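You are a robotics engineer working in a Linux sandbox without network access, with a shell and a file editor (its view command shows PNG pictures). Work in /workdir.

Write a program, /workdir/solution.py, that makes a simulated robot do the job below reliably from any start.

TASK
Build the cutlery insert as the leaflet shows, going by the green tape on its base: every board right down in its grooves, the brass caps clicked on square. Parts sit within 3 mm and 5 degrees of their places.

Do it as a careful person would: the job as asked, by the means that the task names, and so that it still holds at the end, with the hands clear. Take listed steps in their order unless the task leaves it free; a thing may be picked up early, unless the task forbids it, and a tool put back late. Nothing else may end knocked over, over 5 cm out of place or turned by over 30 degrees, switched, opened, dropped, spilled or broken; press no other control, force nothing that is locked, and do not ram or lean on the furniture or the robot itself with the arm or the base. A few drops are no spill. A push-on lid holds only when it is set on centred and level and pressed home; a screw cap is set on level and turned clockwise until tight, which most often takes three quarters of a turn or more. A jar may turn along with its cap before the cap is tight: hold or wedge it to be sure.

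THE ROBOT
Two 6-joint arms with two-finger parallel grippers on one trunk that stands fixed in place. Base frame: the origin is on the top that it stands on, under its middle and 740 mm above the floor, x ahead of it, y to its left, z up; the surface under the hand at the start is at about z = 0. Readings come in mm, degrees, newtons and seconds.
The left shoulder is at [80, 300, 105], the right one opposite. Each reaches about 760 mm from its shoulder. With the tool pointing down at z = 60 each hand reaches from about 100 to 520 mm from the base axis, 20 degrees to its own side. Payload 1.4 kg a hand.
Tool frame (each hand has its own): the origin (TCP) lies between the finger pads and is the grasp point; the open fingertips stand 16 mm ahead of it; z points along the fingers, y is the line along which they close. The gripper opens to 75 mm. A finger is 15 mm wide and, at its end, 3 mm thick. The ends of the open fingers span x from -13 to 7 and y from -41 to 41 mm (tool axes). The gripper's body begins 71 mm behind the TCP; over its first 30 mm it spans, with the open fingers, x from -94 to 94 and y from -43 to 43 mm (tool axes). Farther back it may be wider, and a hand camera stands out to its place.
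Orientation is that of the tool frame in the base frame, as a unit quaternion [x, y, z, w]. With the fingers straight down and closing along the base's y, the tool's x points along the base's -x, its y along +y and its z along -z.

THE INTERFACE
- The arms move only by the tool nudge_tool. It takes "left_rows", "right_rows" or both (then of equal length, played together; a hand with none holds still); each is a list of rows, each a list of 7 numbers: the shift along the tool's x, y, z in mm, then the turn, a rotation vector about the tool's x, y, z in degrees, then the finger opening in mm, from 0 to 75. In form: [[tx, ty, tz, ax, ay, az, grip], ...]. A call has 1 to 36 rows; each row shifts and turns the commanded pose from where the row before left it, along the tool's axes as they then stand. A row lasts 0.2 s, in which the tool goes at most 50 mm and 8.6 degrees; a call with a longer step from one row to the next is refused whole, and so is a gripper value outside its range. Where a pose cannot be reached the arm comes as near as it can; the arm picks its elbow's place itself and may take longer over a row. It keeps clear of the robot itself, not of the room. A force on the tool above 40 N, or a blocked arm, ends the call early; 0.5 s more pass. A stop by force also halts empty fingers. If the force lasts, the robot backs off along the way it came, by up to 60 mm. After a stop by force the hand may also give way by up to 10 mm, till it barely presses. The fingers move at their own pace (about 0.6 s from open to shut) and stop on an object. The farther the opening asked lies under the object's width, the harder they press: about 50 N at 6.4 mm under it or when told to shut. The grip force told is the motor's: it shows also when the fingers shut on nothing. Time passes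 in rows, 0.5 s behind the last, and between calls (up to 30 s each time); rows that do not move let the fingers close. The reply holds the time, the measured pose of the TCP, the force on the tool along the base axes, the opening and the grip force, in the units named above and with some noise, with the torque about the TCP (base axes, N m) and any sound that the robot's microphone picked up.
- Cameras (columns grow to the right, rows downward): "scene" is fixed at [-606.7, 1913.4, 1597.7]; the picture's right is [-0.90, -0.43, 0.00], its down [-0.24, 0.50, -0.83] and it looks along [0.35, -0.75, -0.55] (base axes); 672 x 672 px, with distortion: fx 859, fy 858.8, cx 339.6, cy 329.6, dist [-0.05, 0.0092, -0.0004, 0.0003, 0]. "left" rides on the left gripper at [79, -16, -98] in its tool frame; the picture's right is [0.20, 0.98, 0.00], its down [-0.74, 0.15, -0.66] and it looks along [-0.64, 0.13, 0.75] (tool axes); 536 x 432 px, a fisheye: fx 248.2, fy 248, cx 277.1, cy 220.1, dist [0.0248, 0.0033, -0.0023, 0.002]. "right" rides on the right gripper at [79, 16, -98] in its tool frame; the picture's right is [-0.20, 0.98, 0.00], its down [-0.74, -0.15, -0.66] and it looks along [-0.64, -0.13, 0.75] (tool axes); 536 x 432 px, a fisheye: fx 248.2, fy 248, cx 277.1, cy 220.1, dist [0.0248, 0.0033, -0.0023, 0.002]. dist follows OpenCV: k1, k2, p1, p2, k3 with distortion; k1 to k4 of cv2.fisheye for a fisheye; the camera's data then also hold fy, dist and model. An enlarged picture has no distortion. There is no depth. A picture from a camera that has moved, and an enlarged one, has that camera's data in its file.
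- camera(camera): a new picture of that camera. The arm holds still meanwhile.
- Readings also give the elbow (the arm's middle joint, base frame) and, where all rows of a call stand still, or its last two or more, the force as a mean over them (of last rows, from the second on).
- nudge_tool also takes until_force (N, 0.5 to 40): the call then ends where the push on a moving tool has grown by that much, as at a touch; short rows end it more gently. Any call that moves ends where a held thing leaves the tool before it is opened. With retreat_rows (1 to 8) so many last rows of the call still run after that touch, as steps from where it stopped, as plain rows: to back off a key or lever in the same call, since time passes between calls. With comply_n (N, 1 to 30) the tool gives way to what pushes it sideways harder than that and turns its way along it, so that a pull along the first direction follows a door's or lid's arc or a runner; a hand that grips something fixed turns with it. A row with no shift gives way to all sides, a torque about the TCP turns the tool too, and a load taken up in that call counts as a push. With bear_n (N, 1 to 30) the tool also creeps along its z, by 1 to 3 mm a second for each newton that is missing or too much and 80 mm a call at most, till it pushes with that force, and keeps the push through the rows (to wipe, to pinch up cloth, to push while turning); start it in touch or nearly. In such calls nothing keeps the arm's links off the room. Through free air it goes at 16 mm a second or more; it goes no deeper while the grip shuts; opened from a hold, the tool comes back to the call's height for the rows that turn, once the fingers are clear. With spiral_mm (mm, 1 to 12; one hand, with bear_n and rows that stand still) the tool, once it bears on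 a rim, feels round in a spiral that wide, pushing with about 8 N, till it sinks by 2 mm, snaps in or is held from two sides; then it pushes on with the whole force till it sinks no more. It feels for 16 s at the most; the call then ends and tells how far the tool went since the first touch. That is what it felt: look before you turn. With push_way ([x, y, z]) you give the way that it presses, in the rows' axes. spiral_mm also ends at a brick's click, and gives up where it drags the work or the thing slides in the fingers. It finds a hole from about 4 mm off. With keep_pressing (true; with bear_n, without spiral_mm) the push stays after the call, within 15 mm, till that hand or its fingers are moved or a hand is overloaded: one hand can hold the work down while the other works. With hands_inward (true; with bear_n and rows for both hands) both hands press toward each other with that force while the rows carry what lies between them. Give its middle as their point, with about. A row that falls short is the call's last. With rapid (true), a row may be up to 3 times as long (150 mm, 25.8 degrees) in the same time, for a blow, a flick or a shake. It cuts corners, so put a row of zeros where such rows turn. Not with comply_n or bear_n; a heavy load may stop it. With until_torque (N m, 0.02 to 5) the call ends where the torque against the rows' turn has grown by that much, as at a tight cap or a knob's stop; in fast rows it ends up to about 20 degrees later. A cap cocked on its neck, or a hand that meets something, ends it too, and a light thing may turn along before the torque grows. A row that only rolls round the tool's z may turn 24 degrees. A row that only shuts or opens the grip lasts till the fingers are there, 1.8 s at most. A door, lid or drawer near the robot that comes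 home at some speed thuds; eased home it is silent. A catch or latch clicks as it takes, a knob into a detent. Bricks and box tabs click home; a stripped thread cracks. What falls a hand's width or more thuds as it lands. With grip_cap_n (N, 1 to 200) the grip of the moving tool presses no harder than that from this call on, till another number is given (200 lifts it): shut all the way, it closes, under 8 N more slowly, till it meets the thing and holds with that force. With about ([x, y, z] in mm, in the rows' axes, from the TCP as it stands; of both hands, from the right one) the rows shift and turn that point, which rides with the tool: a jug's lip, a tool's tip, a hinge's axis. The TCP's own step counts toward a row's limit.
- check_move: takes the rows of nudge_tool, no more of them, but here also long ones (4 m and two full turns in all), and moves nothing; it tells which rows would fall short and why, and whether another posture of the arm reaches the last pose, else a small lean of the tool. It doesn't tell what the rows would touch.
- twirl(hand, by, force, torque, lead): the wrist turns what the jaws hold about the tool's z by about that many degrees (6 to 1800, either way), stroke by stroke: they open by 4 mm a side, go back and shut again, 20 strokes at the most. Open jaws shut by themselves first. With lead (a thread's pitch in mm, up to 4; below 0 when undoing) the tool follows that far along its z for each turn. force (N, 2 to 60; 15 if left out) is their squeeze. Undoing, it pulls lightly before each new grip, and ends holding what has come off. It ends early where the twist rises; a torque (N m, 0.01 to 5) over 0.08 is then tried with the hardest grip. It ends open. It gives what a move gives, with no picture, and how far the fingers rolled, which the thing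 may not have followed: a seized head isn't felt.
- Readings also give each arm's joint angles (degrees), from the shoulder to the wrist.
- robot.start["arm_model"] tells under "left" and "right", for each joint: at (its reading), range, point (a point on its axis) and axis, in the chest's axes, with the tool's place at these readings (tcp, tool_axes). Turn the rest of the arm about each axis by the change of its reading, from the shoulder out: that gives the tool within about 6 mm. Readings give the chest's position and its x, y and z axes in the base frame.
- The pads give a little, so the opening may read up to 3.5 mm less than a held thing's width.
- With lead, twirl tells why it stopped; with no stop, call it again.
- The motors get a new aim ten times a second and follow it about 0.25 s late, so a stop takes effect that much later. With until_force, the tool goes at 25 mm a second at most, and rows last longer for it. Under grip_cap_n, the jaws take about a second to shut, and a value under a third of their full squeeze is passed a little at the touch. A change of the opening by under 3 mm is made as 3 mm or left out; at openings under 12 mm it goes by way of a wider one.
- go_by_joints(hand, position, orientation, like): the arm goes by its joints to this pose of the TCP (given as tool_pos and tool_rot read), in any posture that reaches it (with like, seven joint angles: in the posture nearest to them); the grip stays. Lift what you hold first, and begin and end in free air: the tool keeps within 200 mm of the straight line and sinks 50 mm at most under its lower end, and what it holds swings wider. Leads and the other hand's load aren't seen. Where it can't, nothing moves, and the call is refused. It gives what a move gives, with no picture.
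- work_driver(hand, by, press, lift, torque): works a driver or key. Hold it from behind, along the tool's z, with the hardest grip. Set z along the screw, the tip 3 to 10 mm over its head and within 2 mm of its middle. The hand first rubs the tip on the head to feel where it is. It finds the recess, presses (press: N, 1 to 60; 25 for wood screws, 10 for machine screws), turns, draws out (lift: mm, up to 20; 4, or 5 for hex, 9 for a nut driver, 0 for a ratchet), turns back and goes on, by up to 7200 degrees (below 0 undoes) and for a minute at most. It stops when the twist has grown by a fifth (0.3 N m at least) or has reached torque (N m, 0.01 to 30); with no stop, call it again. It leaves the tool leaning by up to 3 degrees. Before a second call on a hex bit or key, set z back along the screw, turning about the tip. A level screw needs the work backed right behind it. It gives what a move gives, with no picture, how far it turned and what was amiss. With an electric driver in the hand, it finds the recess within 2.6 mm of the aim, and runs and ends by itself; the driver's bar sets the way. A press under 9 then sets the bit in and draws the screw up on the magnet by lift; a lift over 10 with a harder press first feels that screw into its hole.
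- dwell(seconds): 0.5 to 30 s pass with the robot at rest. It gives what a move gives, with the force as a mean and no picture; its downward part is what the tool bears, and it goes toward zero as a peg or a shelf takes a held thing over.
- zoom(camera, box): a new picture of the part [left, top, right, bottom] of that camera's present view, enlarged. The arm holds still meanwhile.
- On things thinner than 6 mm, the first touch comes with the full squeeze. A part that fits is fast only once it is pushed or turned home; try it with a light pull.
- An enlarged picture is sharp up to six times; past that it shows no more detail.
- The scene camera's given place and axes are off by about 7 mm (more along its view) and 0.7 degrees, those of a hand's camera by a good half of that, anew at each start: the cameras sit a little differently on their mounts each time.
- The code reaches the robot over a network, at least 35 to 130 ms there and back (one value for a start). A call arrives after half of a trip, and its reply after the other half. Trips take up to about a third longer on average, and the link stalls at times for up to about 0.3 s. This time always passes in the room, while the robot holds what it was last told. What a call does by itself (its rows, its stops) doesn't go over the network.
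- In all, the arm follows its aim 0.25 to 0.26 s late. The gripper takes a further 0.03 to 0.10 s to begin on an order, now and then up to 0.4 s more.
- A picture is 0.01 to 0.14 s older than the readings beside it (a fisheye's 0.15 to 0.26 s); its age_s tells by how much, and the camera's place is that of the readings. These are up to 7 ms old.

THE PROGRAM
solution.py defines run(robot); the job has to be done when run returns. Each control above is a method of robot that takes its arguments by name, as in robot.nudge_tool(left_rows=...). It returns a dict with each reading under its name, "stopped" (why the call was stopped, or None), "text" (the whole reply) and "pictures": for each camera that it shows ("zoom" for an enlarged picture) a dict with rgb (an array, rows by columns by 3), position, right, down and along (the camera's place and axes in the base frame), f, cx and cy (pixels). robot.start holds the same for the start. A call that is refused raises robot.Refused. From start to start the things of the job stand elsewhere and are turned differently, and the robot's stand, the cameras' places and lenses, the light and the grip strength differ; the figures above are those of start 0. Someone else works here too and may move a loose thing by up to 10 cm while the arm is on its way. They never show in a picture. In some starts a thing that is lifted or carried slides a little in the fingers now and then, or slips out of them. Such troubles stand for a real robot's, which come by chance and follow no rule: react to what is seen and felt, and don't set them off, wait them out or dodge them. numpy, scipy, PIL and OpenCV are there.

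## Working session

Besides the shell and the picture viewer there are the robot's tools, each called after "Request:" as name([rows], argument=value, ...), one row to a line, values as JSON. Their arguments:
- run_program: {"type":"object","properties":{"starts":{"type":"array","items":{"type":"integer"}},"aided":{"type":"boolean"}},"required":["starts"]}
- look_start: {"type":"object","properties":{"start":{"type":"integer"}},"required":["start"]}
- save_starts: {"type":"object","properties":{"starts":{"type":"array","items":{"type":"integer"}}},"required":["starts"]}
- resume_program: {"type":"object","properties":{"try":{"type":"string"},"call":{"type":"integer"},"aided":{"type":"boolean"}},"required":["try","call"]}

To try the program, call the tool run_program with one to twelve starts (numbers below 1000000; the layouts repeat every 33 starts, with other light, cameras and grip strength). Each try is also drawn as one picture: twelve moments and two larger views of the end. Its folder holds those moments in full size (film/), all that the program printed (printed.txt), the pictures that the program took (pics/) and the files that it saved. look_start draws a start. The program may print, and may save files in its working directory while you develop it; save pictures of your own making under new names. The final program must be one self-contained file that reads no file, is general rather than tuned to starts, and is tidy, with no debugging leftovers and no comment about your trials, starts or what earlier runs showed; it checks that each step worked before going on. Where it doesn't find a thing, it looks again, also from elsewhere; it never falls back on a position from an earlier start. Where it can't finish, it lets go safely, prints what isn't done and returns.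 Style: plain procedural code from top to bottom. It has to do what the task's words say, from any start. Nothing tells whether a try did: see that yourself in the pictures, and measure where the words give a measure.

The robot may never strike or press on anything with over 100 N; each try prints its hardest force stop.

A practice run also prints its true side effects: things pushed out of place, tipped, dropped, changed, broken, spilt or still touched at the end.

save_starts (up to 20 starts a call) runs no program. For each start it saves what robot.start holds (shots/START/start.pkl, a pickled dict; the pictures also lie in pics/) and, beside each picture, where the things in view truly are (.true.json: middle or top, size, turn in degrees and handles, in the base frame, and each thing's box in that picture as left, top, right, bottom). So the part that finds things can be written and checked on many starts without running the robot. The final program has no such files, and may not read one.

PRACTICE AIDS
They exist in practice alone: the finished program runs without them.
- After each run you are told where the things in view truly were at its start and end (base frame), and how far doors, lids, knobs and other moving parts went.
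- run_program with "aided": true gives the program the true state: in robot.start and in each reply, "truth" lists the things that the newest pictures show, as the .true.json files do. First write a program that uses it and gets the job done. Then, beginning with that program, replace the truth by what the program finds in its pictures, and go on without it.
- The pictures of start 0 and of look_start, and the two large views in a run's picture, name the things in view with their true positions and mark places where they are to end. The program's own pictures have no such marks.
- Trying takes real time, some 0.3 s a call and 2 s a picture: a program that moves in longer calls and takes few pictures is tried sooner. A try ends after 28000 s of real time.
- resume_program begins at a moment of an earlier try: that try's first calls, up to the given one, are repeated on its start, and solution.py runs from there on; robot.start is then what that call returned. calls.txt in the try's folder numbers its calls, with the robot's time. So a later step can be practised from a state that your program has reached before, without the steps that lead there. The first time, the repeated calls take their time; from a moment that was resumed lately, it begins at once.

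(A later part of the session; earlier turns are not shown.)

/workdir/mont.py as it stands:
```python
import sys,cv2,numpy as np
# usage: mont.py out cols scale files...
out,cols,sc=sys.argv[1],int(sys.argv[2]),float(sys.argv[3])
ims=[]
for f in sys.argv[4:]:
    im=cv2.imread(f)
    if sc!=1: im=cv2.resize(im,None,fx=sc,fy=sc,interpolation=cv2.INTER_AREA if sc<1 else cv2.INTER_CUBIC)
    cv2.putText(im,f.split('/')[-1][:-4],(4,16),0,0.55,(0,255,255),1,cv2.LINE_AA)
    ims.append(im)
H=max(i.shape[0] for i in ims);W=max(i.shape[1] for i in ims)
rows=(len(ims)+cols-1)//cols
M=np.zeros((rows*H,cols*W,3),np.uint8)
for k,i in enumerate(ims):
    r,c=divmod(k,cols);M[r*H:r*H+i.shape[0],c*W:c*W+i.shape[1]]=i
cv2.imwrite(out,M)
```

```bash
cd /workdir; cat src/55_find.py
```

```text
# ---------------------------------------------------------------- finding things

CELL = 2.0
GRID = np.stack(np.meshgrid(np.arange(-150, 850, CELL), np.arange(-1000, 1000, CELL)), axis=-1)
TAPE_PLACE = (-85, 141, FLOOR)
HUES = {OAK: (0.15, 0.48), WALNUT: (0.48, 1.0), BEECH: (0.1, 0.55), BRASS: (-0.2, 0.27)}
FELT_PROBES = np.array([(x * (122 + out), y * (182 + out), FLOOR, -np.sign(out)) for out in (-20, -7, 7, 20)
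                        for x, y in itertools.product(np.linspace(-1, 1, 9), repeat=2) if max(abs(x), abs(y)) == 1])


def tints(view):
    """Log brightness, redness and blueness of a picture. The grey gripper tells the camera's colour cast."""
    logs = np.log(cv2.GaussianBlur(view.rgb.astype(np.float32), (0, 0), 1) + 5)
    if view.hand not in W.tint:
        grey = logs[ndimage.binary_erosion(view.gripper, iterations=8)]
        W.tint[view.hand] = np.median(grey - grey[:, 1:2], axis=0)
    red, green, blue = np.moveaxis(logs - W.tint[view.hand], 2, 0)
    return green, red - green, blue - green


def felt_match(view, poses):
    """How well the outline of the felt lies on the picture, for each of these poses of the base."""
    _, red, blue = tints(view)
    felt = (blue > 0.02) & (np.abs(red + 0.06) < 0.1)
    pixels = project(view, np.array([apply(T, FELT_PROBES[:, :3]) for T in poses]))
    cells = np.clip(pixels, 0, len(felt) - 1).astype(int)
    return (np.where(felt[cells[..., 1], cells[..., 0]], 1, -1) * FELT_PROBES[:, 3] * in_view(view, pixels)).mean(1)


def base_by_tape(view):
    """The best match and pose of a base whose tape is a green patch of this picture."""
    _, red, blue = tints(view)
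    labels, _ = ndimage.label((red < -0.45) & (blue < -0.3) & view.free)
    sizes = np.bincount(labels.ravel())[1:]
    poses = []
    for patch in np.argsort(-sizes)[:4]:
        ray = rays(view, np.argwhere(labels == patch + 1).mean(0)[None, ::-1])[0]
        if sizes[patch] > 25 and ray[2] < -0.2:
            tape = view.pose[:3, 3] + ray * (FLOOR - view.pose[2, 3]) / ray[2]
            poses += [upright(*tape, yaw) @ inv(shift(*TAPE_PLACE)) for yaw in range(0, 360, 3)]
    matches = felt_match(view, poses) if poses else [0]
    return max(matches), poses[np.argmax(matches)] if poses else None


def from_above(view, layer, z):
    """A layer of a picture laid out on the grid at height z, NaN where it is not seen."""
    lens = np.array([[view.f, 0, view.centre[0]], [0, view.f, view.centre[1]], [0, 0, 1]])
    H = lens @ (inv(view.pose) @ shift(*GRID[0, 0], z))[:3, [0, 1, 3]] * [CELL, CELL, 1]
    laid = cv2.warpPerspective(np.where(view.free, layer, np.nan).astype(np.float32), H, GRID.shape[1::-1],
                               flags=cv2.WARP_INVERSE_MAP | cv2.INTER_NEAREST, borderValue=np.nan)
    depth = H[2, 0] * np.arange(GRID.shape[1]) + H[2, 1] * np.arange(GRID.shape[0])[:, None] + H[2, 2]
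    laid[(depth < 40) | (depth > 650)] = np.nan
    return laid


def sight(camera, points):
    """From 0 to 1 for each point: how well a camera at this pose sees it in its wide window, clear of the fingers."""
    local = apply(inv(camera), points)
    x, y = (local[:, :2] / np.maximum(local[:, 2:], 1)).T
    return ((np.abs(x) < 0.95) & (y > -1.15) & (y < -0.1)) * np.minimum(1, (300 / norm(local, axis=1)) ** 2)


def find_base(views):
    """Finds the base by its tape, and calibrates with all the pictures that show it."""
    match, T = max((base_by_tape(view) for view in views), key=lambda each: each[0])
    if match < 0.4:
        return False
    W.state[:3] = *T[:2, 3], heading(T)
    outline = apply(T, FELT_PROBES[:, :3])
    for view in sorted(views, key=lambda view: -sight(view.pose, outline).mean()):
        if sight(view.pose, outline).mean() > 0.1 and see_base(refresh([view])) is not None:
            W.base_known = True
    return W.base_known


def carve(views):
    """Maps of the bench: where it lies bare, and where the nearest pictures agree on wood or brass, high and low."""
    bare, tall, low = np.full((3, *GRID.shape[:2]), np.nan, np.float32)
    layers = []
    for view in views:
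        light, red, blue = tints(view)
        mat = (np.abs(red + 0.15) < 0.09) & (np.abs(blue + 0.09) < 0.09) & (light > 3.4)
        warm = ndimage.maximum_filter(((red > 0.02) & (red - blue > 0.15) | (red > -0.1) & (blue < -0.3)) & (light > 3.1), 5)
        veil = np.zeros(warm.shape)
        for _, T in W.leaflet:
            cv2.fillConvexPoly(veil, outline_in(view, apply(T, CUBE * (70, 235, 175) + (50, 0, 154))), np.nan)
        veil[ndimage.maximum_filter(mat, 5) | warm & (light < 4.6)] = 0
        distance = np.hypot(norm(GRID - view.pose[:2, 3], axis=2), view.pose[2, 3]).astype(np.float32)
        layers.append((ndimage.minimum_filter(mat, 7), warm + veil, distance + from_above(view, veil, 15)))
    limit = 1.25 * np.fmin.reduce([distance for _, _, distance in layers]) + 20
    for view, (mat, warm, distance) in zip(views, layers):
        near = distance < limit
        np.fmax(bare, from_above(view, mat, 0), out=bare, where=near)
        np.fmin(tall, np.fmin(from_above(view, warm, 44), from_above(view, warm, 30)), out=tall, where=near)
        np.fmin(low, from_above(view, warm, 9), out=low, where=near)
    taken = ~ndimage.minimum_filter(bare > 0, 7)
    return SimpleNamespace(bare=bare > 0, tall=(tall > 0) & taken, low=(low > 0) & taken)


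def footprint(kind, T, margin):
    """The grid cells under a thing, or within the margin of it."""
    cells = np.zeros(GRID.shape[:2], np.uint8)
    hull = cv2.convexHull(((apply(T, corners(kind))[:, :2] - GRID[0, 0]) / CELL).round().astype(np.int32))
    cv2.fillConvexPoly(cells, hull, 1)
    return cv2.polylines(cells, [hull], True, 1, max(int(2 * margin / CELL), 1)) > 0


def under(points, layer):
    """The cells of a map that lie under these points."""
    columns, rows = np.clip((points[:, :2] - GRID[0, 0]) / CELL, 0, np.subtract(GRID.shape[1::-1], 1)).astype(int).T
    return layer[rows, columns]


def blocks(layer, length, width, yaws):
    """For each grid cell: how well a free-standing block of this outline explains the layer, and at which yaw."""
    reach = int((np.hypot(length, width) / 2 + 22) / CELL)
    y, x = np.mgrid[-reach:reach + 1, -reach:reach + 1] * CELL
    best, angle = np.zeros((2, *layer.shape), np.float32)
    for yaw in yaws:
        along, across = np.abs(np.tensordot(turn(z=-yaw)[:2, :2], [x, y], 1)) - np.reshape([length, width], (2, 1, 1)) / 2
        inside = (along < -2) & (across < 0)
        beside = (along < 0) & (across > 9) & (across < 17)
        beyond = (along > 9) & (along < 19) & (across < 0)
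        kernel = inside / inside.sum() - 0.5 * beside / beside.sum() - 0.5 * beyond / beyond.sum()
        score = cv2.filter2D(layer.astype(np.float32), -1, kernel.astype(np.float32))
        angle[score > best] = yaw
        best = np.maximum(best, score)
    return cv2.GaussianBlur(best, (0, 0), 1), angle


def best_block(score, angle, z):
    cell = np.unravel_index(score.argmax(), score.shape)
    return upright(*GRID[cell], z, angle[cell])


def best_views(views, kind, T):
    points = part_balls(kind, T)[:, :3]
    return sorted(views, key=lambda view: -sight(view.pose, points).mean())[:3]


def find_bench(views):
    """Finds the bench's top, the leaflet that stands on it and the room that is left."""
    W.leaflet = []
    W.bare = carve(views).bare
    labels, _ = ndimage.label(ndimage.binary_opening(W.bare, iterations=4))
    top = np.argwhere((labels > 0) & (np.bincount(labels.ravel()) > 6000)[labels])[:, ::-1]
    W.bench = cv2.fillConvexPoly(np.zeros(W.bare.shape, np.uint8), cv2.convexHull(top.astype(np.int32)), 1) > 0
    W.bare &= W.bench
    covered = W.bench & ~W.bare & ~footprint("base", base_pose(), 25)
    score, angle = blocks(covered, LEAFLET_WIDTH, LEAFLET_DEPTH, range(0, 180, 4))
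    lean, fits = turn(y=LEAFLET_LEAN), []
    for _ in range(4):
        T = best_block(score, angle, 0) @ turn(z=90)
        score[norm(GRID - T[:2, 3], axis=2) < 100] = 0
        T = T @ turn(z=180 * (T[:2, 0] @ T[:2, 3] < 0)) @ shift(-LEAFLET_DEPTH / 2)
        fits.append(fit(best_views(views, "leaflet", T @ lean), [("leaflet", T @ lean)], [("base", base_pose())], T,
                        doubt_of((15, 10, 1, 0.5, 2, 4)), 1.5))
    found = max(fits, key=lambda found: found.share * found.count)
    LOG("leaflet", found, found.pose[:3, 3], heading(found.pose), [round(f.share, 2) for f in fits])
    W.leaflet = [("leaflet", found.pose @ lean)]
    half = LEAFLET_WIDTH / 2 + 4
    W.fixtures = [solid(found.pose @ lean, (-4, -half, 0, 60, half, 312)),
                  solid(found.pose, (60, -half, 0, LEAFLET_DEPTH + 10, half, 100)),
                  solid(shift(GRID[W.bench][:, 0].max()), (0, -2000, 0, 500, 2000, 1500))]
    return found.share > 0.3


def hue(views, kind, T):
    """How much of the warmth of a part's top is red: little for brass, most for walnut."""
    points = apply(T, np.outer(np.linspace(-0.35, 0.35, 15), (SIZE[kind][0], 0, 0)) - (0, 0, 3))
    samples = []
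    for view in views:
        pixels = project(view, points)
        columns, rows = pixels[in_view(view, pixels)].astype(int).T
        samples += np.array(tints(view))[1:, rows, columns].T.tolist()
    red, blue = np.median(samples, axis=0) if samples else (0, 0)
    return red / max(red - blue, 0.05)


def confirm(part, views):
    """Fits a part that the maps suggest, in each way that it might be turned. Tells whether it is there."""
    T = pose_of(part)
    views = best_views(views, part.kind, T)
    spread = (6, 6, 1, 0.5, 0.5, 8) if part.kind == "cap" else (5, 5, 2, 0.5, 0.5, 2)
    trials = [[see_part(part, [view], spread, T @ turn(z=yaw)) for view in views] for yaw in UNLIKE[part.kind]]
    fits = max(trials, key=lambda fits: sum(found.quality for found in fits))
    found = max(fits, key=lambda found: found.quality * min(found.count, 80))
    redness = hue(views, part.kind, found.pose)
    LOG("confirm", part.kind, T[:2, 3], heading(T), found.pose[:3, 3], heading(found.pose), "hue", redness, [[round(f.quality, 2) for f in t] for t in trials])
    part.pose = inv(base_pose()) @ upright(*found.pose[:3, 3], heading(found.pose))
    low, high = HUES[MATERIAL[part.kind]]
    return found.quality > 0.28 and low < redness < high


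def missing(kind):
    return sum(len(slots) for each, slots in STEPS if each == kind) - sum(part.kind == kind for part in W.parts)


def find_parts(views):
    """Adds the missing parts that these pictures show."""
    maps = carve(views)
    room = ndimage.minimum_filter(W.bench, 7) & ~footprint(*W.leaflet[0], 0)
    for kind, T in scenery(W.parts):
        room &= ~footprint(kind, T, 10)
    for kind in (kind for kind in SIZE if missing(kind) > 0):
        length, width, height = SIZE[kind]
        if kind == "cap":
            layer = maps.low & room & ~footprint("base", base_pose(), 0)
            score, angle = blocks(layer, length - 4, width - 4, (0, 30, 60))
        else:
            score, angle = blocks(maps.tall & room, length, width, np.arange(0, 180, 600 / length))
        for _ in range(missing(kind) + 6):
            if not missing(kind) or score.max() < 0.55:
                break
            T = best_block(score, angle, height + 2 * (kind != "cap"))
            LOG("candidate", kind, score.max())
            score[footprint(kind, T, 20)] = 0
            part = SimpleNamespace(kind=kind, pose=inv(base_pose()) @ T, slot=None, parked=False, tries=0)
            if confirm(part, views):
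                W.parts.append(part)
                room &= ~footprint(kind, pose_of(part), 10)


# ---------------------------------------------------------------- looking around

SWEEP = [np.array([swing, 0, 75, 84, 90, roll]) for roll, swings in ((90, range(-90, 80, 32)), (-90, range(54, -110, -32)))
         for swing in swings]
VIEWPOINTS = [np.array([swing, *posture, tilt, roll]) for swing in range(-120, 100, 12) for roll in (-90, -45, 0, 45, 90)
              for posture in ((-25, 105, 84), (0, 75, 84), (0, 95, 84), (15, 75, 84), (25, 55, 80), (30, 60, 62))
              for tilt in (75, 90, 105)]


def look_from(hand, q):
    use(hand)
    travel(hand, tool_at(hand, q), 75)
    return shoot(hand, WIDE)


def survey(points, count, hands=SIDE):
    """Pictures of these points from several free places that differ well."""
    balls = gripper_balls(75)
    options = []
    for hand in hands:
        solids = obstacles(hand, arms=False)
        for q in VIEWPOINTS:
            T = tool_at(hand, q)
            seen = sight(T @ W.camera[hand], points)
            if seen.mean() > 0.02 and gap(placed(balls, T), solids) > 40 and gap(arm_balls(hand, q)[2:], solids) > 10:
                options.append((hand, q, seen))
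    wanted, fresh, chosen = np.ones(len(points)), W.chance.uniform(0.8, 1, len(options)), []
    for _ in range(count if options else 0):
        hand, q, seen = options[np.argmax(fresh * [wanted @ seen for _, _, seen in options])]
        wanted *= 1 - 0.5 * seen
        fresh *= [min(1, norm((q - other) / (40, 25, 25, 25, 40, 120))) if h == hand else 1 for h, other, _ in options]
        chosen.append((hand, q))
    return [look_from(hand, q) for hand, q in sorted(chosen, key=lambda each: (each[0], each[1][0]))]


def patch(middle, radius):
    """Points on the bench around a place."""
    points = GRID[::15, ::15][W.bench[::15, ::15] & (norm(GRID[::15, ::15] - middle[:2], axis=2) < radius)]
    return np.c_[points, np.full(len(points), 20)]


def refresh(views):
    for view in views:
        view.pose = true_camera(view.hand, view.joints, view.given)
    return views


def explore():
    """Finds the base, the bench and the parts, and calibrates both hands."""
    for hand in SIDE:
        travel(hand, rest_pose(hand))
        anchor(hand, rest_pose(hand))
    views = [look_from(hand, q) for hand in SIDE for q in SWEEP]
    if not find_base(views):
        views = [look_from(hand, q + (16, -12, 15, 0, 0, 0)) for hand in SIDE for q in SWEEP]
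        if not find_base(views):
            raise Trouble("the base is not to be seen")
    find_bench(refresh(views))
    for hand in SIDE:
        for _ in range(2):
            for view in survey(apply(base_pose(), FELT_PROBES[:, :3]), 3, [hand]):
                see_base(refresh([view]))
                views.append(view)
        calibrate_fingers(hand)
    use("left")
    overview(base_pose())
    find_bench(refresh(views))
    DUMP(views)
    find_parts(views)


def search(kinds):
    """Looks for missing parts: first where one was last seen, then wherever the bench is not known to be bare."""
    everywhere = patch((0, 0), 2000)
    places = [(everywhere[~under(everywhere, W.bare)], 10), (everywhere, 14), (everywhere, 20)]
    if W.lost_at is not None:
        places = [(patch(W.lost_at, 170), 4), (patch(W.lost_at, 350), 7)] + places[1:]
    for points, count in places:
        if any(missing(kind) for kind in kinds):
            LOG("search", kinds, W.lost_at, count)
            views = survey(points, count)
            DUMP(views, "search%d.pkl" % W.reading["t"])
            find_parts(views)
    W.lost_at = None
```

```bash
cd /workdir; cat src/60_handle.py src/70_plan.py src/90_run.py; cat dev.py solution.py lg.sh edit.py
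```

```text
# ---------------------------------------------------------------- seeing parts from close by

def surroundings(part):
    return [("base", base_pose())] + W.leaflet + scenery(other for other in W.parts if other is not part)


def fit_part(part, views, T, doubt):
    """Fits a part that is near T; a board first across and then along itself."""
    others = surroundings(part)
    found = fit(views, [(part.kind, T)], others, T, doubt, 2.5)
    along = found.share
    if part.kind != "cap":
        T, along = slide(views, part.kind, found.pose, others, 2 + 3 * np.sqrt(doubt[0, 0]))
        found = fit(views, [(part.kind, T)], others, T, doubt, 0.5)
    found.along, found.quality = along, found.share * (0.3 + 0.7 * along) * min(1, found.count / 15)
    return found


def see_part(part, views, spread, T):
    """Fits a part that stands near T, on the bench or in the base."""
    found = fit_part(part, views, T, doubt_of(spread) + carried_doubt(ARM_NOISE, views[0].pose, T))
    LOG("part", part.kind, found, found.along, untwist(inv(T) @ found.pose), views=views, scene=[(part.kind, found.pose)], others=surroundings(part))
    return found


def part_window(hand, part):
    """The window on that stretch of a part which lies between the fingers and the camera."""
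    T = pose_of(part)
    low, high = BOUNDS[part.kind].reshape(2, 3)
    ends = np.clip(apply(inv(T) @ tool(hand), [(-25, 0, 20), (105, 0, 0)])[:, 0], low[0], high[0])
    return window_on(hand, apply(T, list(itertools.product(ends, (low[1], high[1]), (0, low[2])))), 14)


def locate(hand, part, spread, variants):
    """Finds a standing part near its known pose, or one of these variants of it. Gives how far it was off."""
    T = pose_of(part)
    views = [shoot(hand, WIDE), shoot(hand, part_window(hand, part))]
    fits = [see_part(part, views, spread, T @ variant) for variant in variants]
    found = fits[np.argmax([found.quality + 0.05 * (found is fits[0]) for found in fits])]
    if found.quality < 0.35:
        raise Trouble(lose(part, "a %s is not where it was" % part.kind))
    for other in W.parts:
        if other.kind == part.kind and norm((pose_of(other) - found.pose)[:2, 3]) < 15 and other is not part:
            raise Trouble(lose(part, "a %s was counted twice" % part.kind))
    pose = min((found.pose @ turn(z=yaw) for yaw in ALIKE[part.kind]), key=lambda pose: norm(untwist(inv(T) @ pose)[3:]))
    part.pose = inv(base_pose()) @ pose
    return untwist(inv(T) @ pose)


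def slips(hand, view):
    """The likeliest poses of the held part, if it has slid or turned between the pads."""
    part, pads = W.held[hand], tool(hand) @ shift(z=8)
    T = pose_of(part)
    edges = visible_edges(view, [(part.kind, T)], surroundings(part))
    if len(edges.points) < 4:
        return []
    trials = np.array(list(itertools.product(np.arange(-12, 12.1, 1.2), np.arange(-6, 16, 1.5), np.arange(-18, 18.1, 1.5))))
    x, z, angle = trials.T[:, :, None]
    local, angle = apply(inv(pads), edges.points), np.radians(angle)
    moved = np.stack([local[:, 0] * np.cos(angle) + local[:, 2] * np.sin(angle) + x, local[:, 1] + 0 * x,
                      local[:, 2] * np.cos(angle) - local[:, 0] * np.sin(angle) + z], axis=-1)
    across = np.abs(edges.steps @ T[:3, 0]) < 0.1
    score = edge_evidence(view, edges, project(view, apply(pads, moved)), 3) @ (edges.weights * (1 + across))
    poses = []
    for _ in range(3):
        x, z, angle = best = trials[score.argmax()]
        poses.append(pads @ shift(x, 0, z) @ turn(y=angle) @ inv(pads) @ T)
        score[norm((trials - best) / (3, 5, 6), axis=1) < 1] = -np.inf
    return poses


def see_held(hand, views):
    """Measures how the part sits in the fingers; the first view is the one made for that."""
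    check_grip(hand)
    part = W.held[hand]
    T = pose_of(part)
    doubt = carried_doubt((1.5, 0.6, 2.5, 0.5, 2, 0.4), tool(hand), T)
    fits = [fit_part(part, views, T, doubt)]
    if fits[0].quality < 0.6:
        fits += [fit_part(part, views, start, doubt) for start in slips(hand, views[0])]
    found = fits[np.argmax([found.quality + 0.12 * (found is fits[0]) for found in fits])]
    LOG("held", part.kind, found, found.along, untwist(inv(T) @ found.pose), [round(f.quality, 2) for f in fits], views=views, scene=[(part.kind, found.pose)], others=surroundings(part))
    if found.quality > 0.25:
        part.pose = inv(tool(hand)) @ found.pose


def look_over(hand, part):
    """Pictures of a part over the base, from this hand and from the scene camera; notes where the base appears."""
    views = [shoot(hand, part_window(hand, part)), shoot(hand, WIDE)]
    base = see_base(views)
    W.seen = W.seen if base is None else base
    views += overview(W.seen)
    DUMP(views, "look%d.pkl" % W.reading["t"])
    return views


# ---------------------------------------------------------------- picking up and putting down

OPENING = {kind: size[1] + 20 for kind, size in SIZE.items()}
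OPEN_GRIPPER = {kind: gripper_balls(opening) for kind, opening in OPENING.items()}
STIFFNESS = np.array([80, 80, 80, 9, 9, 9])     # of the joints, in N m per radian
GROOVE_DEPTH, PEG_HEIGHT = 50, 8


def lose(part, why):
    """Strikes a part from those that are known, so that it is searched for."""
    W.lost_at = pose_of(part)[:3, 3]
    W.parts = [other for other in W.parts if other is not part]
    W.held = {hand: None if held is part else held for hand, held in W.held.items()}
    return why


def check_grip(hand):
    part = W.held[hand]
    if abs(W.reading[hand + "_opening"] - SIZE[part.kind][1] + 0.7) > 3.2:
        raise Trouble(lose(part, "a %s is not in the fingers" % part.kind))


def pressing(hand, T, force):
    """The commanded pose at which the hand, held up at T, pushes straight down with this force."""
    q = joints_for(hand, T)
    levers = np.array([tool_at(hand, q + step)[2, 3] - tool_at(hand, q)[2, 3] for step in np.eye(6)]) / np.radians(1000)
    return command(hand, q - np.degrees(force * levers / STIFFNESS))


def rise(hand, by, opening=None):
    move(hand, straight(hand, shift(z=by) @ tool(hand), 10), opening)


def pick(hand, part, grip, lean):
    kind = part.kind
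    reach = leaning(grip, lean)
    travel(hand, shift(z=70) @ pose_of(part) @ reach, OPENING[kind], exact=True)
    change = locate(hand, part, (7, 7, 2, 1, 1, 8 if kind == "cap" else 3), VARIANTS[kind])
    if norm(change[:3]) > 25 or norm(change[3:]) > 12:
        raise Trouble("a %s stands otherwise than was planned for" % kind)
    for _ in range(2):
        settle(hand, shift(z=32) @ pose_of(part) @ reach)
        if norm(locate(hand, part, (2, 2, 1, 0.5, 0.5, 1), [np.eye(4)])[:2]) < 4:
            break
    part.tries += 1
    T = pose_of(part) @ reach
    move(hand, straight(hand, T, 5))
    status(hand, "down", T)
    away = untwist(inv(pose_of(part)) @ tool(hand) @ inv(reach))
    if away[2] > (4 if kind == "cap" else 9):
        raise Trouble("the fingers did not get down beside a %s" % kind)
    closing = grip[:3, 1]
    away[:3] -= closing * (away[:3] @ closing)
    away[3:] = closing * (away[3:] @ closing)
    move(hand, [], 0)
    status(hand, "shut", T)
    part.pose, part.parked, W.held[hand] = inv(twist(away) @ grip), False, part
    check_grip(hand)
    move(hand, straight(hand, shift(z=SIZE[kind][2] + 25) @ T, 10))
    see_held(hand, [shoot(hand, part_window(hand, part))])


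def feet(part, place):
    """How far the lower corners of a part are from where they belong, along the axes of that place of the base."""
    points = corners(part.kind)[::2]
    return apply(inv(W.seen @ place) @ pose_of(part), points) - points


def holding_at(hand, place, height=0.0):
    """The pose of the hand that has its part at this height over a place of the base."""
    return W.seen @ place @ shift(z=height) @ inv(W.held[hand].pose)


def measure(hand, place):
    """Looks how far the lower corners of the held part are from where they belong."""
    see_held(hand, look_over(hand, W.held[hand]))
    LOG("feet", feet(W.held[hand], place)[[0, 3]].ravel(), "pose", untwist(inv(W.seen @ place) @ pose_of(W.held[hand])), "true", TRUE(W.held[hand]))
    return feet(W.held[hand], place)


def line_up(hand, place, height, tolerance):
    """Brings the held part to this height over its place, as the cameras see both."""
    for count in range(5):
        off = np.abs(measure(hand, place) - (0, 0, height)).max(0)
        if max(off[:2]) < tolerance + 0.3 * count and off[2] < 3:
            break
        if leeway(hand, holding_at(hand, place)) < -2:
            raise Trouble("a %s has turned too far in the fingers" % W.held[hand].kind)
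        settle(hand, holding_at(hand, place, height))


def feel_in(hand, place, entry, sway):
    """Lowers the held part to the mouth of its grooves, sways it there and lowers it on. Tells whether it went in."""
    kind = W.held[hand].kind
    yaw = np.degrees(2 * sway / max(SIZE[kind][0], 150))
    steps = [(0, 0, 3, 0), (0, 0, 0, 0), (0, 0, -3, 0)]
    steps += [(x * sway, y * sway, -5, a * yaw) for x, y, a in
              ((0, 1, 0), (0, -1, 0), (1, 0, 1), (-1, 0, -1), (-0.7, 0.7, 0.7), (0.7, -0.7, -0.7), (0, 0, 0))]
    steps += [(0, 0, -8, 0), (0, 0, -11, 0)]
    move(hand, through(hand, [holding_at(hand, place @ upright(*step), entry) for step in steps]))
    status(hand, "felt", holding_at(hand, place, entry - 11))
    return measure(hand, place)[:, 2].max() < entry - (3 if kind == "cap" else 5.5)


def push_home(hand, place):
    """Takes a board down its grooves, level, with more force if it sticks. Tells whether it is right down."""
    heights = feet(W.held[hand], place)[:, 2]
    for height, force in ((22, 0), (0, 4), (0, 10), (0, 18))[W.held[hand].kind == "slat":]:
        level, T = holding_at(hand, place, heights.mean()), holding_at(hand, place, height)
        move(hand, through(hand, [level] + line(level, T, 5)) + [pressing(hand, T, force)] * (force > 0))
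        status(hand, "home", T)
        heights = measure(hand, place)[:, 2]
        if heights.max() < 2.5 or heights.max() > height + 14:
            break
    move(hand, [aim_for(hand, tool(hand))])
    return heights.max() < 6


def click(hand, place):
    """Presses a cap ever harder until it is heard to snap on."""
    T = holding_at(hand, place)
    for force in range(8, 48, 4):
        move(hand, [pressing(hand, T, force - 2), pressing(hand, T, force)])
        status(hand, "press %d" % force, T)
        if "snap" in W.heard or norm(W.reading[hand + "_contact_force"]) > 32 or norm((tool(hand) - T)[:3, 3]) > 12:
            break
    move(hand, [pressing(hand, T, force / 2), aim_for(hand, T)])
    return "snap" in W.heard


def let_go(hand, place):
    """Opens the fingers on a part that stands at this place of the base, and rises clear of it."""
    part = W.held[hand]
    move(hand, [], OPENING[part.kind])
    part.pose, W.held[hand] = place, None
    rise(hand, 60)


def insert(hand, place):
    """Puts the held part into the grooves or onto the peg at this place of the base, and checks that it sits."""
    part, W.seen, W.heard = W.held[hand], base_pose(), ""
    entry = PEG_HEIGHT if part.kind == "cap" else GROOVE_DEPTH
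    travel(hand, holding_at(hand, place, max(entry, 30) + 22), exact=True)
    for sway in (1.5, 2.5, 3.5):
        line_up(hand, place, entry + 7, 1)
        if feel_in(hand, place, entry, sway) and (click if part.kind == "cap" else push_home)(hand, place):
            break
        LOG("RETRY")
        rise(hand, entry + 12 - feet(part, place)[:, 2].min())
    else:
        raise Trouble("a %s does not go into its place" % part.kind)
    let_go(hand, place)
    found = see_part(part, look_over(hand, part), (1, 1, 2, 0.5, 1, 0.5), W.seen @ place)
    off = np.abs(apply(inv(W.seen @ place) @ found.pose, corners(part.kind)) - corners(part.kind)).max(0)
    LOG("check", off, found.quality, "true", TRUE(part))
    if found.quality > 0.45 and off[2] > 5 and part.kind != "cap":
        part.pose = inv(W.seen) @ found.pose
        raise Trouble("a %s is not right down" % part.kind)


def stand(hand, place):
    """Leaves the held part standing at this place, on the felt or the bench."""
    W.seen = base_pose()
    travel(hand, holding_at(hand, place, 70), exact=True)
    line_up(hand, place, 16, 3)
    T = holding_at(hand, place, -1)
    move(hand, straight(hand, T, 4))
    for force in (1.5, 3):
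        move(hand, [pressing(hand, shift(z=-1) @ T, force)])
    status(hand, "stand", T)
    move(hand, [aim_for(hand, shift(z=-1) @ tool(hand))])
    let_go(hand, place)


# ---------------------------------------------------------------- choosing hands, grips and resting places

def slat_slot(row, column):
    return upright(row * ROW, (1.5 - column) * COLUMN, FLOOR + 46, 90)


# The leaflet's steps, in the base's frame. Slat columns are counted from the tape, and row -1 is the tape's row.
STEPS = [("long wall", [upright(side * POST_X, 0, POST_TOP, side * 90) for side in (1, -1)]),
         ("short wall", [upright(0, side * POST_Y, POST_TOP, 90 + side * 90) for side in (1, -1)]),
         ("divider", [upright(0, k * COLUMN, FLOOR + 46, 0) for k in (0, 1, -1)]),
         ("slat", [slat_slot(1, 0), slat_slot(1, 1), slat_slot(1, 2), slat_slot(-1, 2)]),
         ("slat", [slat_slot(row, 3) for row in (1, 0, -1)]),
         ("cap", [upright(x, y, POST_TOP + 12, 0) for x in (POST_X, -POST_X) for y in (POST_Y, -POST_Y)])]
SPARE_SLOTS = [slat_slot(0, 0), slat_slot(-1, 0), slat_slot(0, 1), slat_slot(-1, 1), slat_slot(0, 2)]
GRIP_PLACES = {"long wall": {-28: 0, 22: 4}, "short wall": {14: 0, -30: 3, 36: 3}, "divider": {14: 0, -30: 3, 36: 3, -88: 25},
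               "slat": {0: 0, -20: 6}, "cap": {0: 0}}      # how far beyond a part's middle to grip it, and the cost of that
EXTRA_MOVE = 100


def grip_choices(kind):
    """Costs and poses (the tool in the part's frame) of the grips on a part."""
    yaws, pitches = ((0, 90, 180, 270), range(0, 50, 5)) if kind == "cap" else ((0, 180), range(-10, 35, 4))
    return [(cost + abs(pitch - 6) / 3 + (pitch < 0) * 3 + max(pitch - 25, 0),
             upright(0, 0, pitch / 13 - 8 if kind == "cap" else -22, yaw) @ shift(along) @ turn(y=180 - pitch) @ shift(z=-16))
            for yaw in yaws for pitch in pitches for along, cost in GRIP_PLACES[kind].items()]


GRIPS = {kind: grip_choices(kind) for kind in SIZE}


def leaning(grip, lean):
    """The grip leant sideways about the fingertips; the part will follow as the fingers shut."""
    return shift(*apply(grip, (0, 0, 8))) @ turn(*lean * np.array([grip[1, 1], -grip[0, 1], 0])) @ shift(*-apply(grip, (0, 0, 8))) @ grip


def strain(hand, kind, T, rise, solids):
    """The cost of having the tool at T and lifting it from there; infinite where that cannot be done."""
    angle = leeway(hand, T)
    angle = min(angle, leeway(hand, shift(z=rise) @ T)) if angle > 0 else angle
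    room = gap(placed(OPEN_GRIPPER[kind], T), solids) if angle > 0.5 else 0
    return np.inf if room < 1.5 else 20 / (angle + 0.5) + 20 / room


def grip_costs(kind, T, solids, rise, leans=(0,)):
    """For each hand and grip: the least cost at a part in pose T, and the lean that goes with it."""
    costs = np.array([[[strain(hand, kind, T @ leaning(grip, lean), rise, solids[hand]) + abs(lean) * 2 for lean in leans]
                       for _, grip in GRIPS[kind]] for hand in SIDE])
    return costs.min(2), np.take(leans, costs.argmin(2))


def resting_places(part):
    """Poses, in the base's frame, where a part may be left for the other hand or another grip."""
    kind = part.kind
    if kind == "slat":
        taken = [other.pose[:3, 3] for other in W.parts if other is not part]
        return [T @ turn(z=yaw) for T in SPARE_SLOTS for yaw in ALIKE[kind]
                if norm(np.subtract(taken, T[:3, 3]), axis=1).min() > 20]
    solids = obstacles("left", but=[part], arms=False)
    places = []
    spots = [(x, y, FLOOR) for x in (-70, 0, 70) for y in (-130, -40, 0, 40, 130) if kind != "cap"]
    spots += [(*apply(inv(base_pose()), (x, y, 0))[:2], 0) for x in range(130, 520, 40) for y in range(-480, 481, 60)]
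    for (x, y, floor), yaw in itertools.product(spots, range(0, 360, 30)):
        T = upright(x, y, floor + SIZE[kind][2], yaw)
        outline = part_balls(kind, T)[1::2]
        if floor:
            flat = (np.abs(outline[:, :2]) < (POST_X + 6, POST_Y + 6)).all()
        else:
            flat = under(apply(base_pose(), outline[:, :3]), W.bare).all()
        if flat and gap(placed(outline, shift(z=24 - T[2, 3]) @ base_pose()), solids) > 14:
            places.append(T)
    return places


def choose_move(kind, slots, allowed):
    """The next move towards filling one of the allowed slots: part, hand, grip, lean and where to put it."""
    parts = [part for part in W.parts if part.kind == kind and not part.slot]
    if len(parts) < len(slots):
        raise Trouble("a %s is missing" % kind)
    own = np.array([cost for cost, _ in GRIPS[kind]])
    rise = SIZE[kind][2] + 12
    sources = []
    for part in parts:
        solids = {hand: obstacles(hand, but=[part], arms=False) for hand in SIDE}
        sources.append(grip_costs(kind, pose_of(part), solids, rise - 10))
        if sources[-1][0].min() > 25:
            sources[-1] = grip_costs(kind, pose_of(part), solids, 20, (0, 8, -8, 16, -16, 24, -24, 32, -32))
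    solids = {hand: obstacles(hand, but=[part for part in parts if part.parked], arms=False) for hand in SIDE}
    targets = [[slot @ turn(z=yaw) for yaw in ALIKE[kind]] for slot in slots]
    ends = np.array([[grip_costs(kind, base_pose() @ T, solids, rise)[0] + own for T in alike] for alike in targets])
    direct = np.array([[(source + end).min() for end in ends] for source, _ in sources])
    tries = np.array([part.tries for part in parts])[:, None]
    table = np.minimum(direct, EXTRA_MOVE + np.array([min(source.min(), 1e3) for source, _ in sources])[:, None]) + 30 * tries
    pairs = [(table[i, j] - 200 * parts[i].parked, i, j) for i, j in zip(*linear_sum_assignment(table)) if j < allowed]
    _, i, j = min(pairs)
    part, (source, leans) = parts[i], sources[i]
    places, costs = targets[j], ends[j]
    if direct[i, j] > EXTRA_MOVE:
        rests = resting_places(part)
        solids = {hand: obstacles(hand, but=[part], arms=False) for hand in SIDE}
        at_rest = np.array([grip_costs(kind, base_pose() @ T, solids, rise)[0] for T in rests]).reshape(-1, *source.shape)
        onward = ends[j].min(0)
        for _ in range(2):
            via = at_rest + own + EXTRA_MOVE + (at_rest + onward).min(axis=(1, 2), keepdims=True)
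            onward = np.minimum(onward, via.min(0, initial=np.inf))
        places, costs = places + rests, np.concatenate([costs, via])
    k, h, g = np.unravel_index(np.argmin(source + costs), costs.shape)
    if not np.isfinite(source[h, g] + costs[k, h, g]):
        raise Trouble("neither hand can bring a %s to its place" % kind)
    LOG("plan", kind, pose_of(part)[:3, 3], list(SIDE)[h], "grip", untwist(GRIPS[kind][g][1] @ shift(z=16))[:3], np.degrees(np.arcsin(GRIPS[kind][g][1][2, 0])), "lean", leans[h, g], "to", places[k][:3, 3], heading(places[k]), "cost", source[h, g], costs[k, h, g])
    return SimpleNamespace(part=part, hand=list(SIDE)[h], grip=GRIPS[kind][g][1], lean=leans[h, g], place=places[k],
                           slot=j if k < len(targets[j]) else None)


# ---------------------------------------------------------------- the job

PATIENCE = 8     # mishaps that are made good before the job is given up


def open_slots(kind, first):
    """The empty slots of this kind, from the given step on."""
    filled = [part.slot for part in W.parts]
    return [(step, k) for step in range(first, len(STEPS)) for k in range(len(STEPS[step][1]))
            if STEPS[step][0] == kind and (step, k) not in filled]


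def advance(step):
    """Moves one part towards a slot of this step."""
    kind = STEPS[step][0]
    search([kind])
    slots = open_slots(kind, step)
    plan = choose_move(kind, [STEPS[s][1][k] for s, k in slots], sum(s == step for s, _ in slots))
    use(plan.hand)
    pick(plan.hand, plan.part, plan.grip, plan.lean)
    if plan.slot is None and kind != "slat":
        stand(plan.hand, plan.place)
    else:
        insert(plan.hand, plan.place)
    plan.part.slot, plan.part.parked = (None, True) if plan.slot is None else (slots[plan.slot], False)


def recover():
    """After a mishap: brings both hands into free air, and puts down what they still hold."""
    for hand in SIDE:
        part = W.held[hand]
        if part and W.reading[hand + "_opening"] < SIZE[part.kind][1] - 3.9:
            lose(part, None)
        if not W.held[hand] and W.opening[hand] < 20:
            move(hand, [], 26)
        if tool(hand)[2, 3] < 125:
            rise(hand, 130 - tool(hand)[2, 3])
        anchor(hand, tool(hand))
        if W.held[hand]:
            solids = obstacles(hand, arms=False)
            place = min(resting_places(part), key=lambda T: strain(hand, part.kind, base_pose() @ T @ inv(part.pose), 50, solids))
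            (insert if part.kind == "slat" else stand)(hand, place)


def build():
    troubles = 0
    for step, (kind, _) in enumerate(STEPS):
        while any(s == step for s, _ in open_slots(kind, step)):
            CHECKPOINT()
            try:
                advance(step)
            except Trouble as trouble:
                print(trouble)
                LOG("TROUBLE", trouble)
                troubles += 1
                if troubles > PATIENCE:
                    raise
                recover()
"""development helpers: logging and overlays"""
import numpy as np, cv2, pickle, os, time
import main as M
np.set_printoptions(precision=2,suppress=True,linewidth=220)
N=[0];T0=time.time();SAVE=[True]
def overlay(view,scene,others=()):
    im=np.ascontiguousarray(view.rgb[...,::-1]).copy()
    if scene:
        e=M.visible_edges(view,list(scene),list(others))
        for p in e.pixels: cv2.circle(im,(int(p[0]*8),int(p[1]*8)),5,(0,0,255),-1,cv2.LINE_AA,3)
    return im
def fmt(a):
    if isinstance(a,M.SimpleNamespace) and hasattr(a,'share'): return 'share %.2f n %.0f sd %s'%(a.share,a.count,np.sqrt(np.abs(np.diag(a.cov))))
    if isinstance(a,float): return '%.2f'%a
    return str(a).replace('np.float64','').replace('np.float32','')
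def LOG(*a,views=None,scene=None,others=(),mark=None):
    tag=''
    if views and SAVE[0]:
        N[0]+=1;os.makedirs('ov',exist_ok=True);tag='[%03d]'%N[0]
        im=np.hstack([cv2.resize(overlay(v,scene,others),(536,536),interpolation=cv2.INTER_AREA) for v in views])
        if mark is not None: cv2.circle(im,(int(mark[0]),int(mark[1])),5,(0,0,255),-1)
        cv2.imwrite('ov/%03d.jpg'%N[0],im,[cv2.IMWRITE_JPEG_QUALITY,88])
    with open('log.txt','a') as f: print('%.0f'%M.W.reading.get('t',0),tag,*[fmt(x) for x in a],file=f)
M.LOG=LOG
CALLS=[0];LAST=[];TRUTH={}
class Counted:
    def __init__(s,r): s.r=r;s.start=r.start;s.Refused=r.Refused
    def __getattr__(s,n):
        f=getattr(s.r,n)
        def g(**k):
            CALLS[0]+=1;r=f(**k)
            for t in r.get('truth') or []: TRUTH[(t['name'],tuple(t['centre']))]=t
            if r.get('truth') and n=='zoom': LAST[:]=r['truth']
            return r
        return g
def CHECKPOINT():
    os.makedirs('ck',exist_ok=True)
    d={k:v for k,v in vars(M.W).items() if k not in('robot',)}
    d['reading']={k:v for k,v in d['reading'].items() if k not in('pictures',)}
    pickle.dump(d,open('ck/%04d.pkl'%CALLS[0],'wb'));LOG('checkpoint',CALLS[0],'real %.0f'%(time.time()-T0))
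def restore(robot,path):
    vars(M.W).update(pickle.load(open(path,'rb')));M.W.robot=Counted(robot);CALLS[0]=int(os.path.basename(path)[:4])
M.CHECKPOINT=CHECKPOINT

def DUMP(views,name='survey.pkl'):
    d={k:v for k,v in vars(M.W).items() if k not in(('robot','lens','bare','bench') if name.startswith('look') else ('robot',))}
    d['reading']={k:v for k,v in d['reading'].items() if k not in('pictures',)}
    os.makedirs('dump',exist_ok=True)
    pickle.dump((views,list(LAST if name.startswith('look') else TRUTH.values()),d),open('dump/'+name,'wb'))
M.DUMP=DUMP

def status(hand, text, T):
    W=M.W
    LOG(text, M.untwist(M.inv(T) @ M.tool(hand)), "F", np.array(W.reading[hand + "_contact_force"]), W.reading[hand + "_opening"], W.reading["text"].partition("heard:")[2])
M.status=status

NAME={'long wall':'long oak wall','short wall':'short oak wall','divider':'walnut divider','slat':'beech slat','cap':'brass corner cap'}
def TRUE(part):
    W=M.W;c=[t for t in LAST if t['name']==NAME[part.kind]]
    if not c: return '-'
    p=M.pose_of(part)[:3,3];t=min(c,key=lambda t:M.norm(p[:2]-t['centre'][:2]))
    return '%s y%s t%s'%([int(x) for x in t['centre']],t['yaw'],t['tilt']) if M.norm(p[:2]-t['centre'][:2])<30 else '-'
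M.TRUE=TRUE
import sys; sys.path.insert(0,'/workdir')
import main,pickle
from main import *
import dev
from dev import LOG
main.PATIENCE=2
def run(robot):
    dev.SAVE[0]=False
    setup(dev.Counted(robot))
    explore()
    search(SIZE)
    dev.SAVE[0]=True
    build()
    for h in SIDE: travel(h,rest_pose(h))
#!/bin/sh
# lg.sh run pattern : compact log
awk '/checkpoint/{f=1} f' /workdir/runs/$1/log.txt | sed 's/ sd \[[^]]*\]//; s/  */ /g; s/\[ /[/g; s/ \]/]/g' | grep -E "$2" | cut -c1-${3:-190}
import re
def sub(path,old,new,count=1):
    path='/workdir/src/'+path
    s=open(path).read()
    assert old in s,(path,old)
    open(path,'w').write(s.replace(old,new,count))
def redef(path,name,new):
    path='/workdir/src/'+path
    s=open(path).read()
    i=s.index('def %s('%name)
    j=re.search(r'\n\n\n(?=\S)|\Z',s[i:]).start()+i
    new=new.strip('\n')
    if not new:
        open(path,'w').write(s[:i]+s[j:].lstrip('\n') if j<len(s) else s[:i].rstrip('\n')+'\n');return
    open(path,'w').write(s[:i]+new+(s[j:] if j<len(s) else '\n'))
```

```bash
cd /workdir; grep -E "\[(18[0-9]|19[0-9])\]" runs/021_start3/log.txt | sed 's/ sd \[[^]]*\]//; s/  */ /g' | cut -c1-200; ls runs/021_start3/dump | head -50; ls runs/021_start3/pics | wc -l; nproc; free -g
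```

```text
843 [180] held divider share 0.79 n 262 0.63 [ 0.54 0.2 -1.22 -0.66 -0.24 0.09] [(0.59), (0.59), (0.59), (0.55)]
853 [181] base left share 0.85 n 778 [-0.68 0.99 -1.18 -0.03 0.27 -0.01] [(0.85), (0.85), (0.85), (0.85), (0.85)]
853 [182] base scene share 0.81 n 642 [ 0.1 0.05 -0.03 0.07 -0.16 -0.02] [(0.81), (0.81), (0.81), (0.81), (0.81), (0.81)]
853 [183] part divider share 0.73 n 395 0.66 [ 0.59 -0.19 0.2 -0.22 -0.07 -0.07]
875 [184] part divider share 0.84 n 415 0.60 [-1.83 -2.08 -1.43 -5.37 0.21 -0.17]
875 [185] part divider share 0.74 n 397 0.30 [-0.3 -2.43 -3.18 -5.38 -0.34 -0.16]
875 [186] part divider share 0.76 n 297 0.53 [-1.91 -1.89 -1.02 -5.32 0.26 -0.19]
879 [187] part divider share 0.52 n 246 0.47 [-0.12 0.15 0.63 0.21 0.01 -0.15]
939 [188] part divider share 0.27 n 32 0.22 [ 7.86 1.52 -1.76 0.06 0.3 1.43]
939 [189] part divider share 0.29 n 10 0.01 [ 0.54 1.48 -0.3 0.03 0.03 0.78]
939 [190] part divider share 0.33 n 3 0.60 [-12.41 1.46 -0.56 0.04 -0.04 -0.34]
939 [191] part divider share 0.89 n 226 0.85 [-1.89 3.91 -1.44 -0.74 -0.06 0.16]
939 [192] part divider share 0.57 n 147 0.59 [ 5.18 -2.43 0.16 -0.36 0.31 0.17]
939 [193] part divider share 0.38 n 70 0.31 [-0.54 -4.47 -0.66 0.03 0.18 2.13]
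951 [194] part divider share 0.82 n 405 0.67 [ 3.4 -4.95 -0.17 -6.36 0.08 -0.27]
951 [195] part divider share 0.72 n 379 0.27 [ 5.49 -5.5 -2.28 -6.34 -0.5 -0.25]
951 [196] part divider share 0.51 n 200 0.40 [ 3.42 -4.79 -0.49 -0.54 -0.25 -0.04]
955 [197] part divider share 0.54 n 225 0.48 [0.1 0.48 0.56 0.62 0.01 0.06]
1015 [198] part divider share 0.27 n 34 0.16 [-0.11 4.03 -1.53 0.08 0.06 -1.73]
1015 [199] part divider share 0.17 n 10 0.29 [-11.68 -1.9 0.85 -0.06 0.06 1.03]
look479.pkl
look483.pkl
look487.pkl
look493.pkl
look497.pkl
look501.pkl
look505.pkl
look512.pkl
look541.pkl
look546.pkl
look550.pkl
look554.pkl
look559.pkl
look564.pkl
look567.pkl
look573.pkl
look577.pkl
look581.pkl
look586.pkl
look592.pkl
look596.pkl
look601.pkl
look607.pkl
look641.pkl
look645.pkl
look649.pkl
look654.pkl
look658.pkl
look662.pkl
look668.pkl
look706.pkl
look712.pkl
look756.pkl
look759.pkl
look763.pkl
look767.pkl
look771.pkl
look775.pkl
look779.pkl
look786.pkl
look818.pkl
look826.pkl
look831.pkl
look837.pkl
look843.pkl
look852.pkl
search1014.pkl
search339.pkl
search437.pkl
search938.pkl
536
2
               total        used        free      shared  buff/cache   available
Mem:               3           0           3           0           0           3
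Swap:              0           0           0
```

```bash
cd /workdir; python mont.py /tmp/m.jpg 1 0.9 runs/021_start3/ov/184.jpg runs/021_start3/ov/186.jpg; ls -la /tmp/m.jpg
```

```text
-rw-r--r-- 1 agent agent 292454 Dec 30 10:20 /tmp/m.jpg
```

View /tmp/m.jpg

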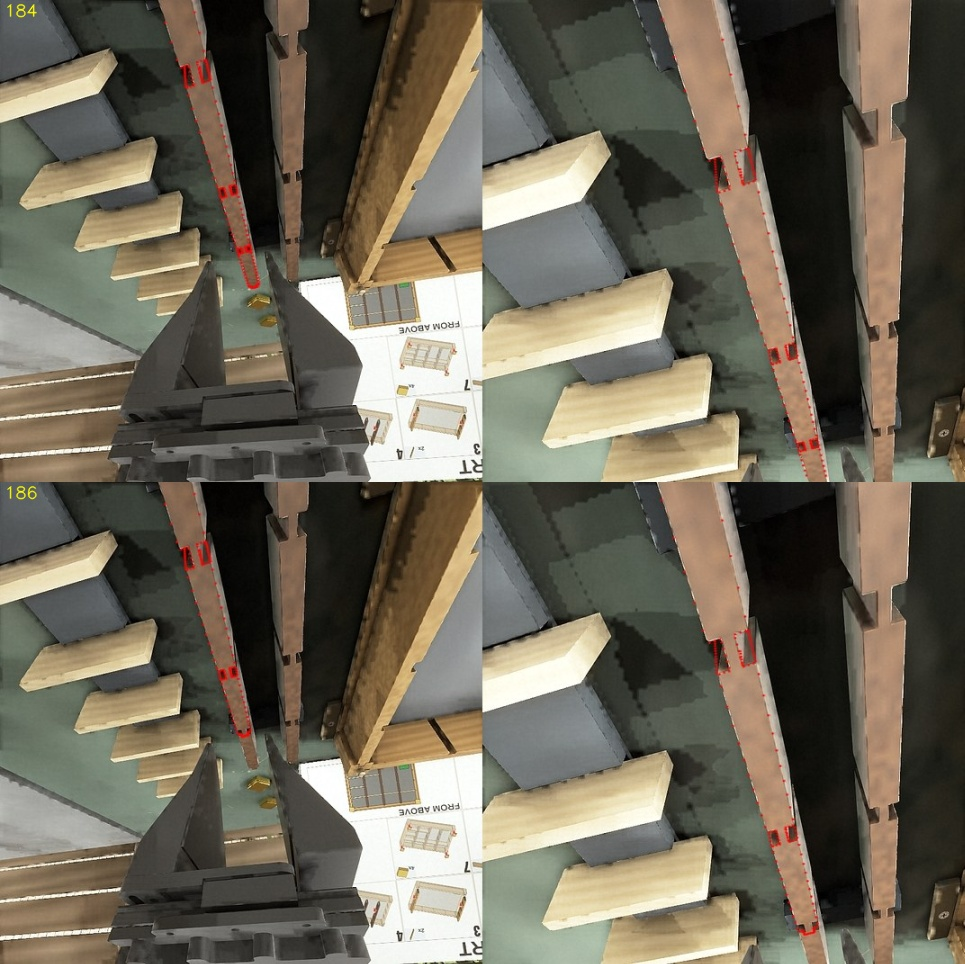

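```bash
cd /workdir; python mont.py /tmp/m.jpg 1 0.9 runs/021_start3/ov/187.jpg runs/021_start3/ov/191.jpg; ls runs/021_start3; sed -n 1,5p runs/021_start3/calls.txt; ls runs/021_start3/pics | tail -5; cat runs/021_start3/pics/$(ls runs/021_start3/pics | grep json | tail -1) | head -30
```

```text
calls.txt
ck
dump
film
film.png
log.txt
ov
pics
printed.txt
solution.py
1 4.6 s nudge_tool
2 5.4 s go_by_joints
3 12.4 s nudge_tool
4 13.2 s go_by_joints
5 18.2 s nudge_tool
537_zoom.png
539_zoom.json
539_zoom.png
540_zoom.json
540_zoom.png
{"position": [230.5, -137.1, 141.0], "right": [0.1637, 0.9832, -0.0805], "down": [0.5211, -0.0169, 0.8534], "along": [0.8377, -0.1816, -0.5151], "f": 330.4, "cx": 349.0, "cy": 502.0, "age_s": 0.222}
```

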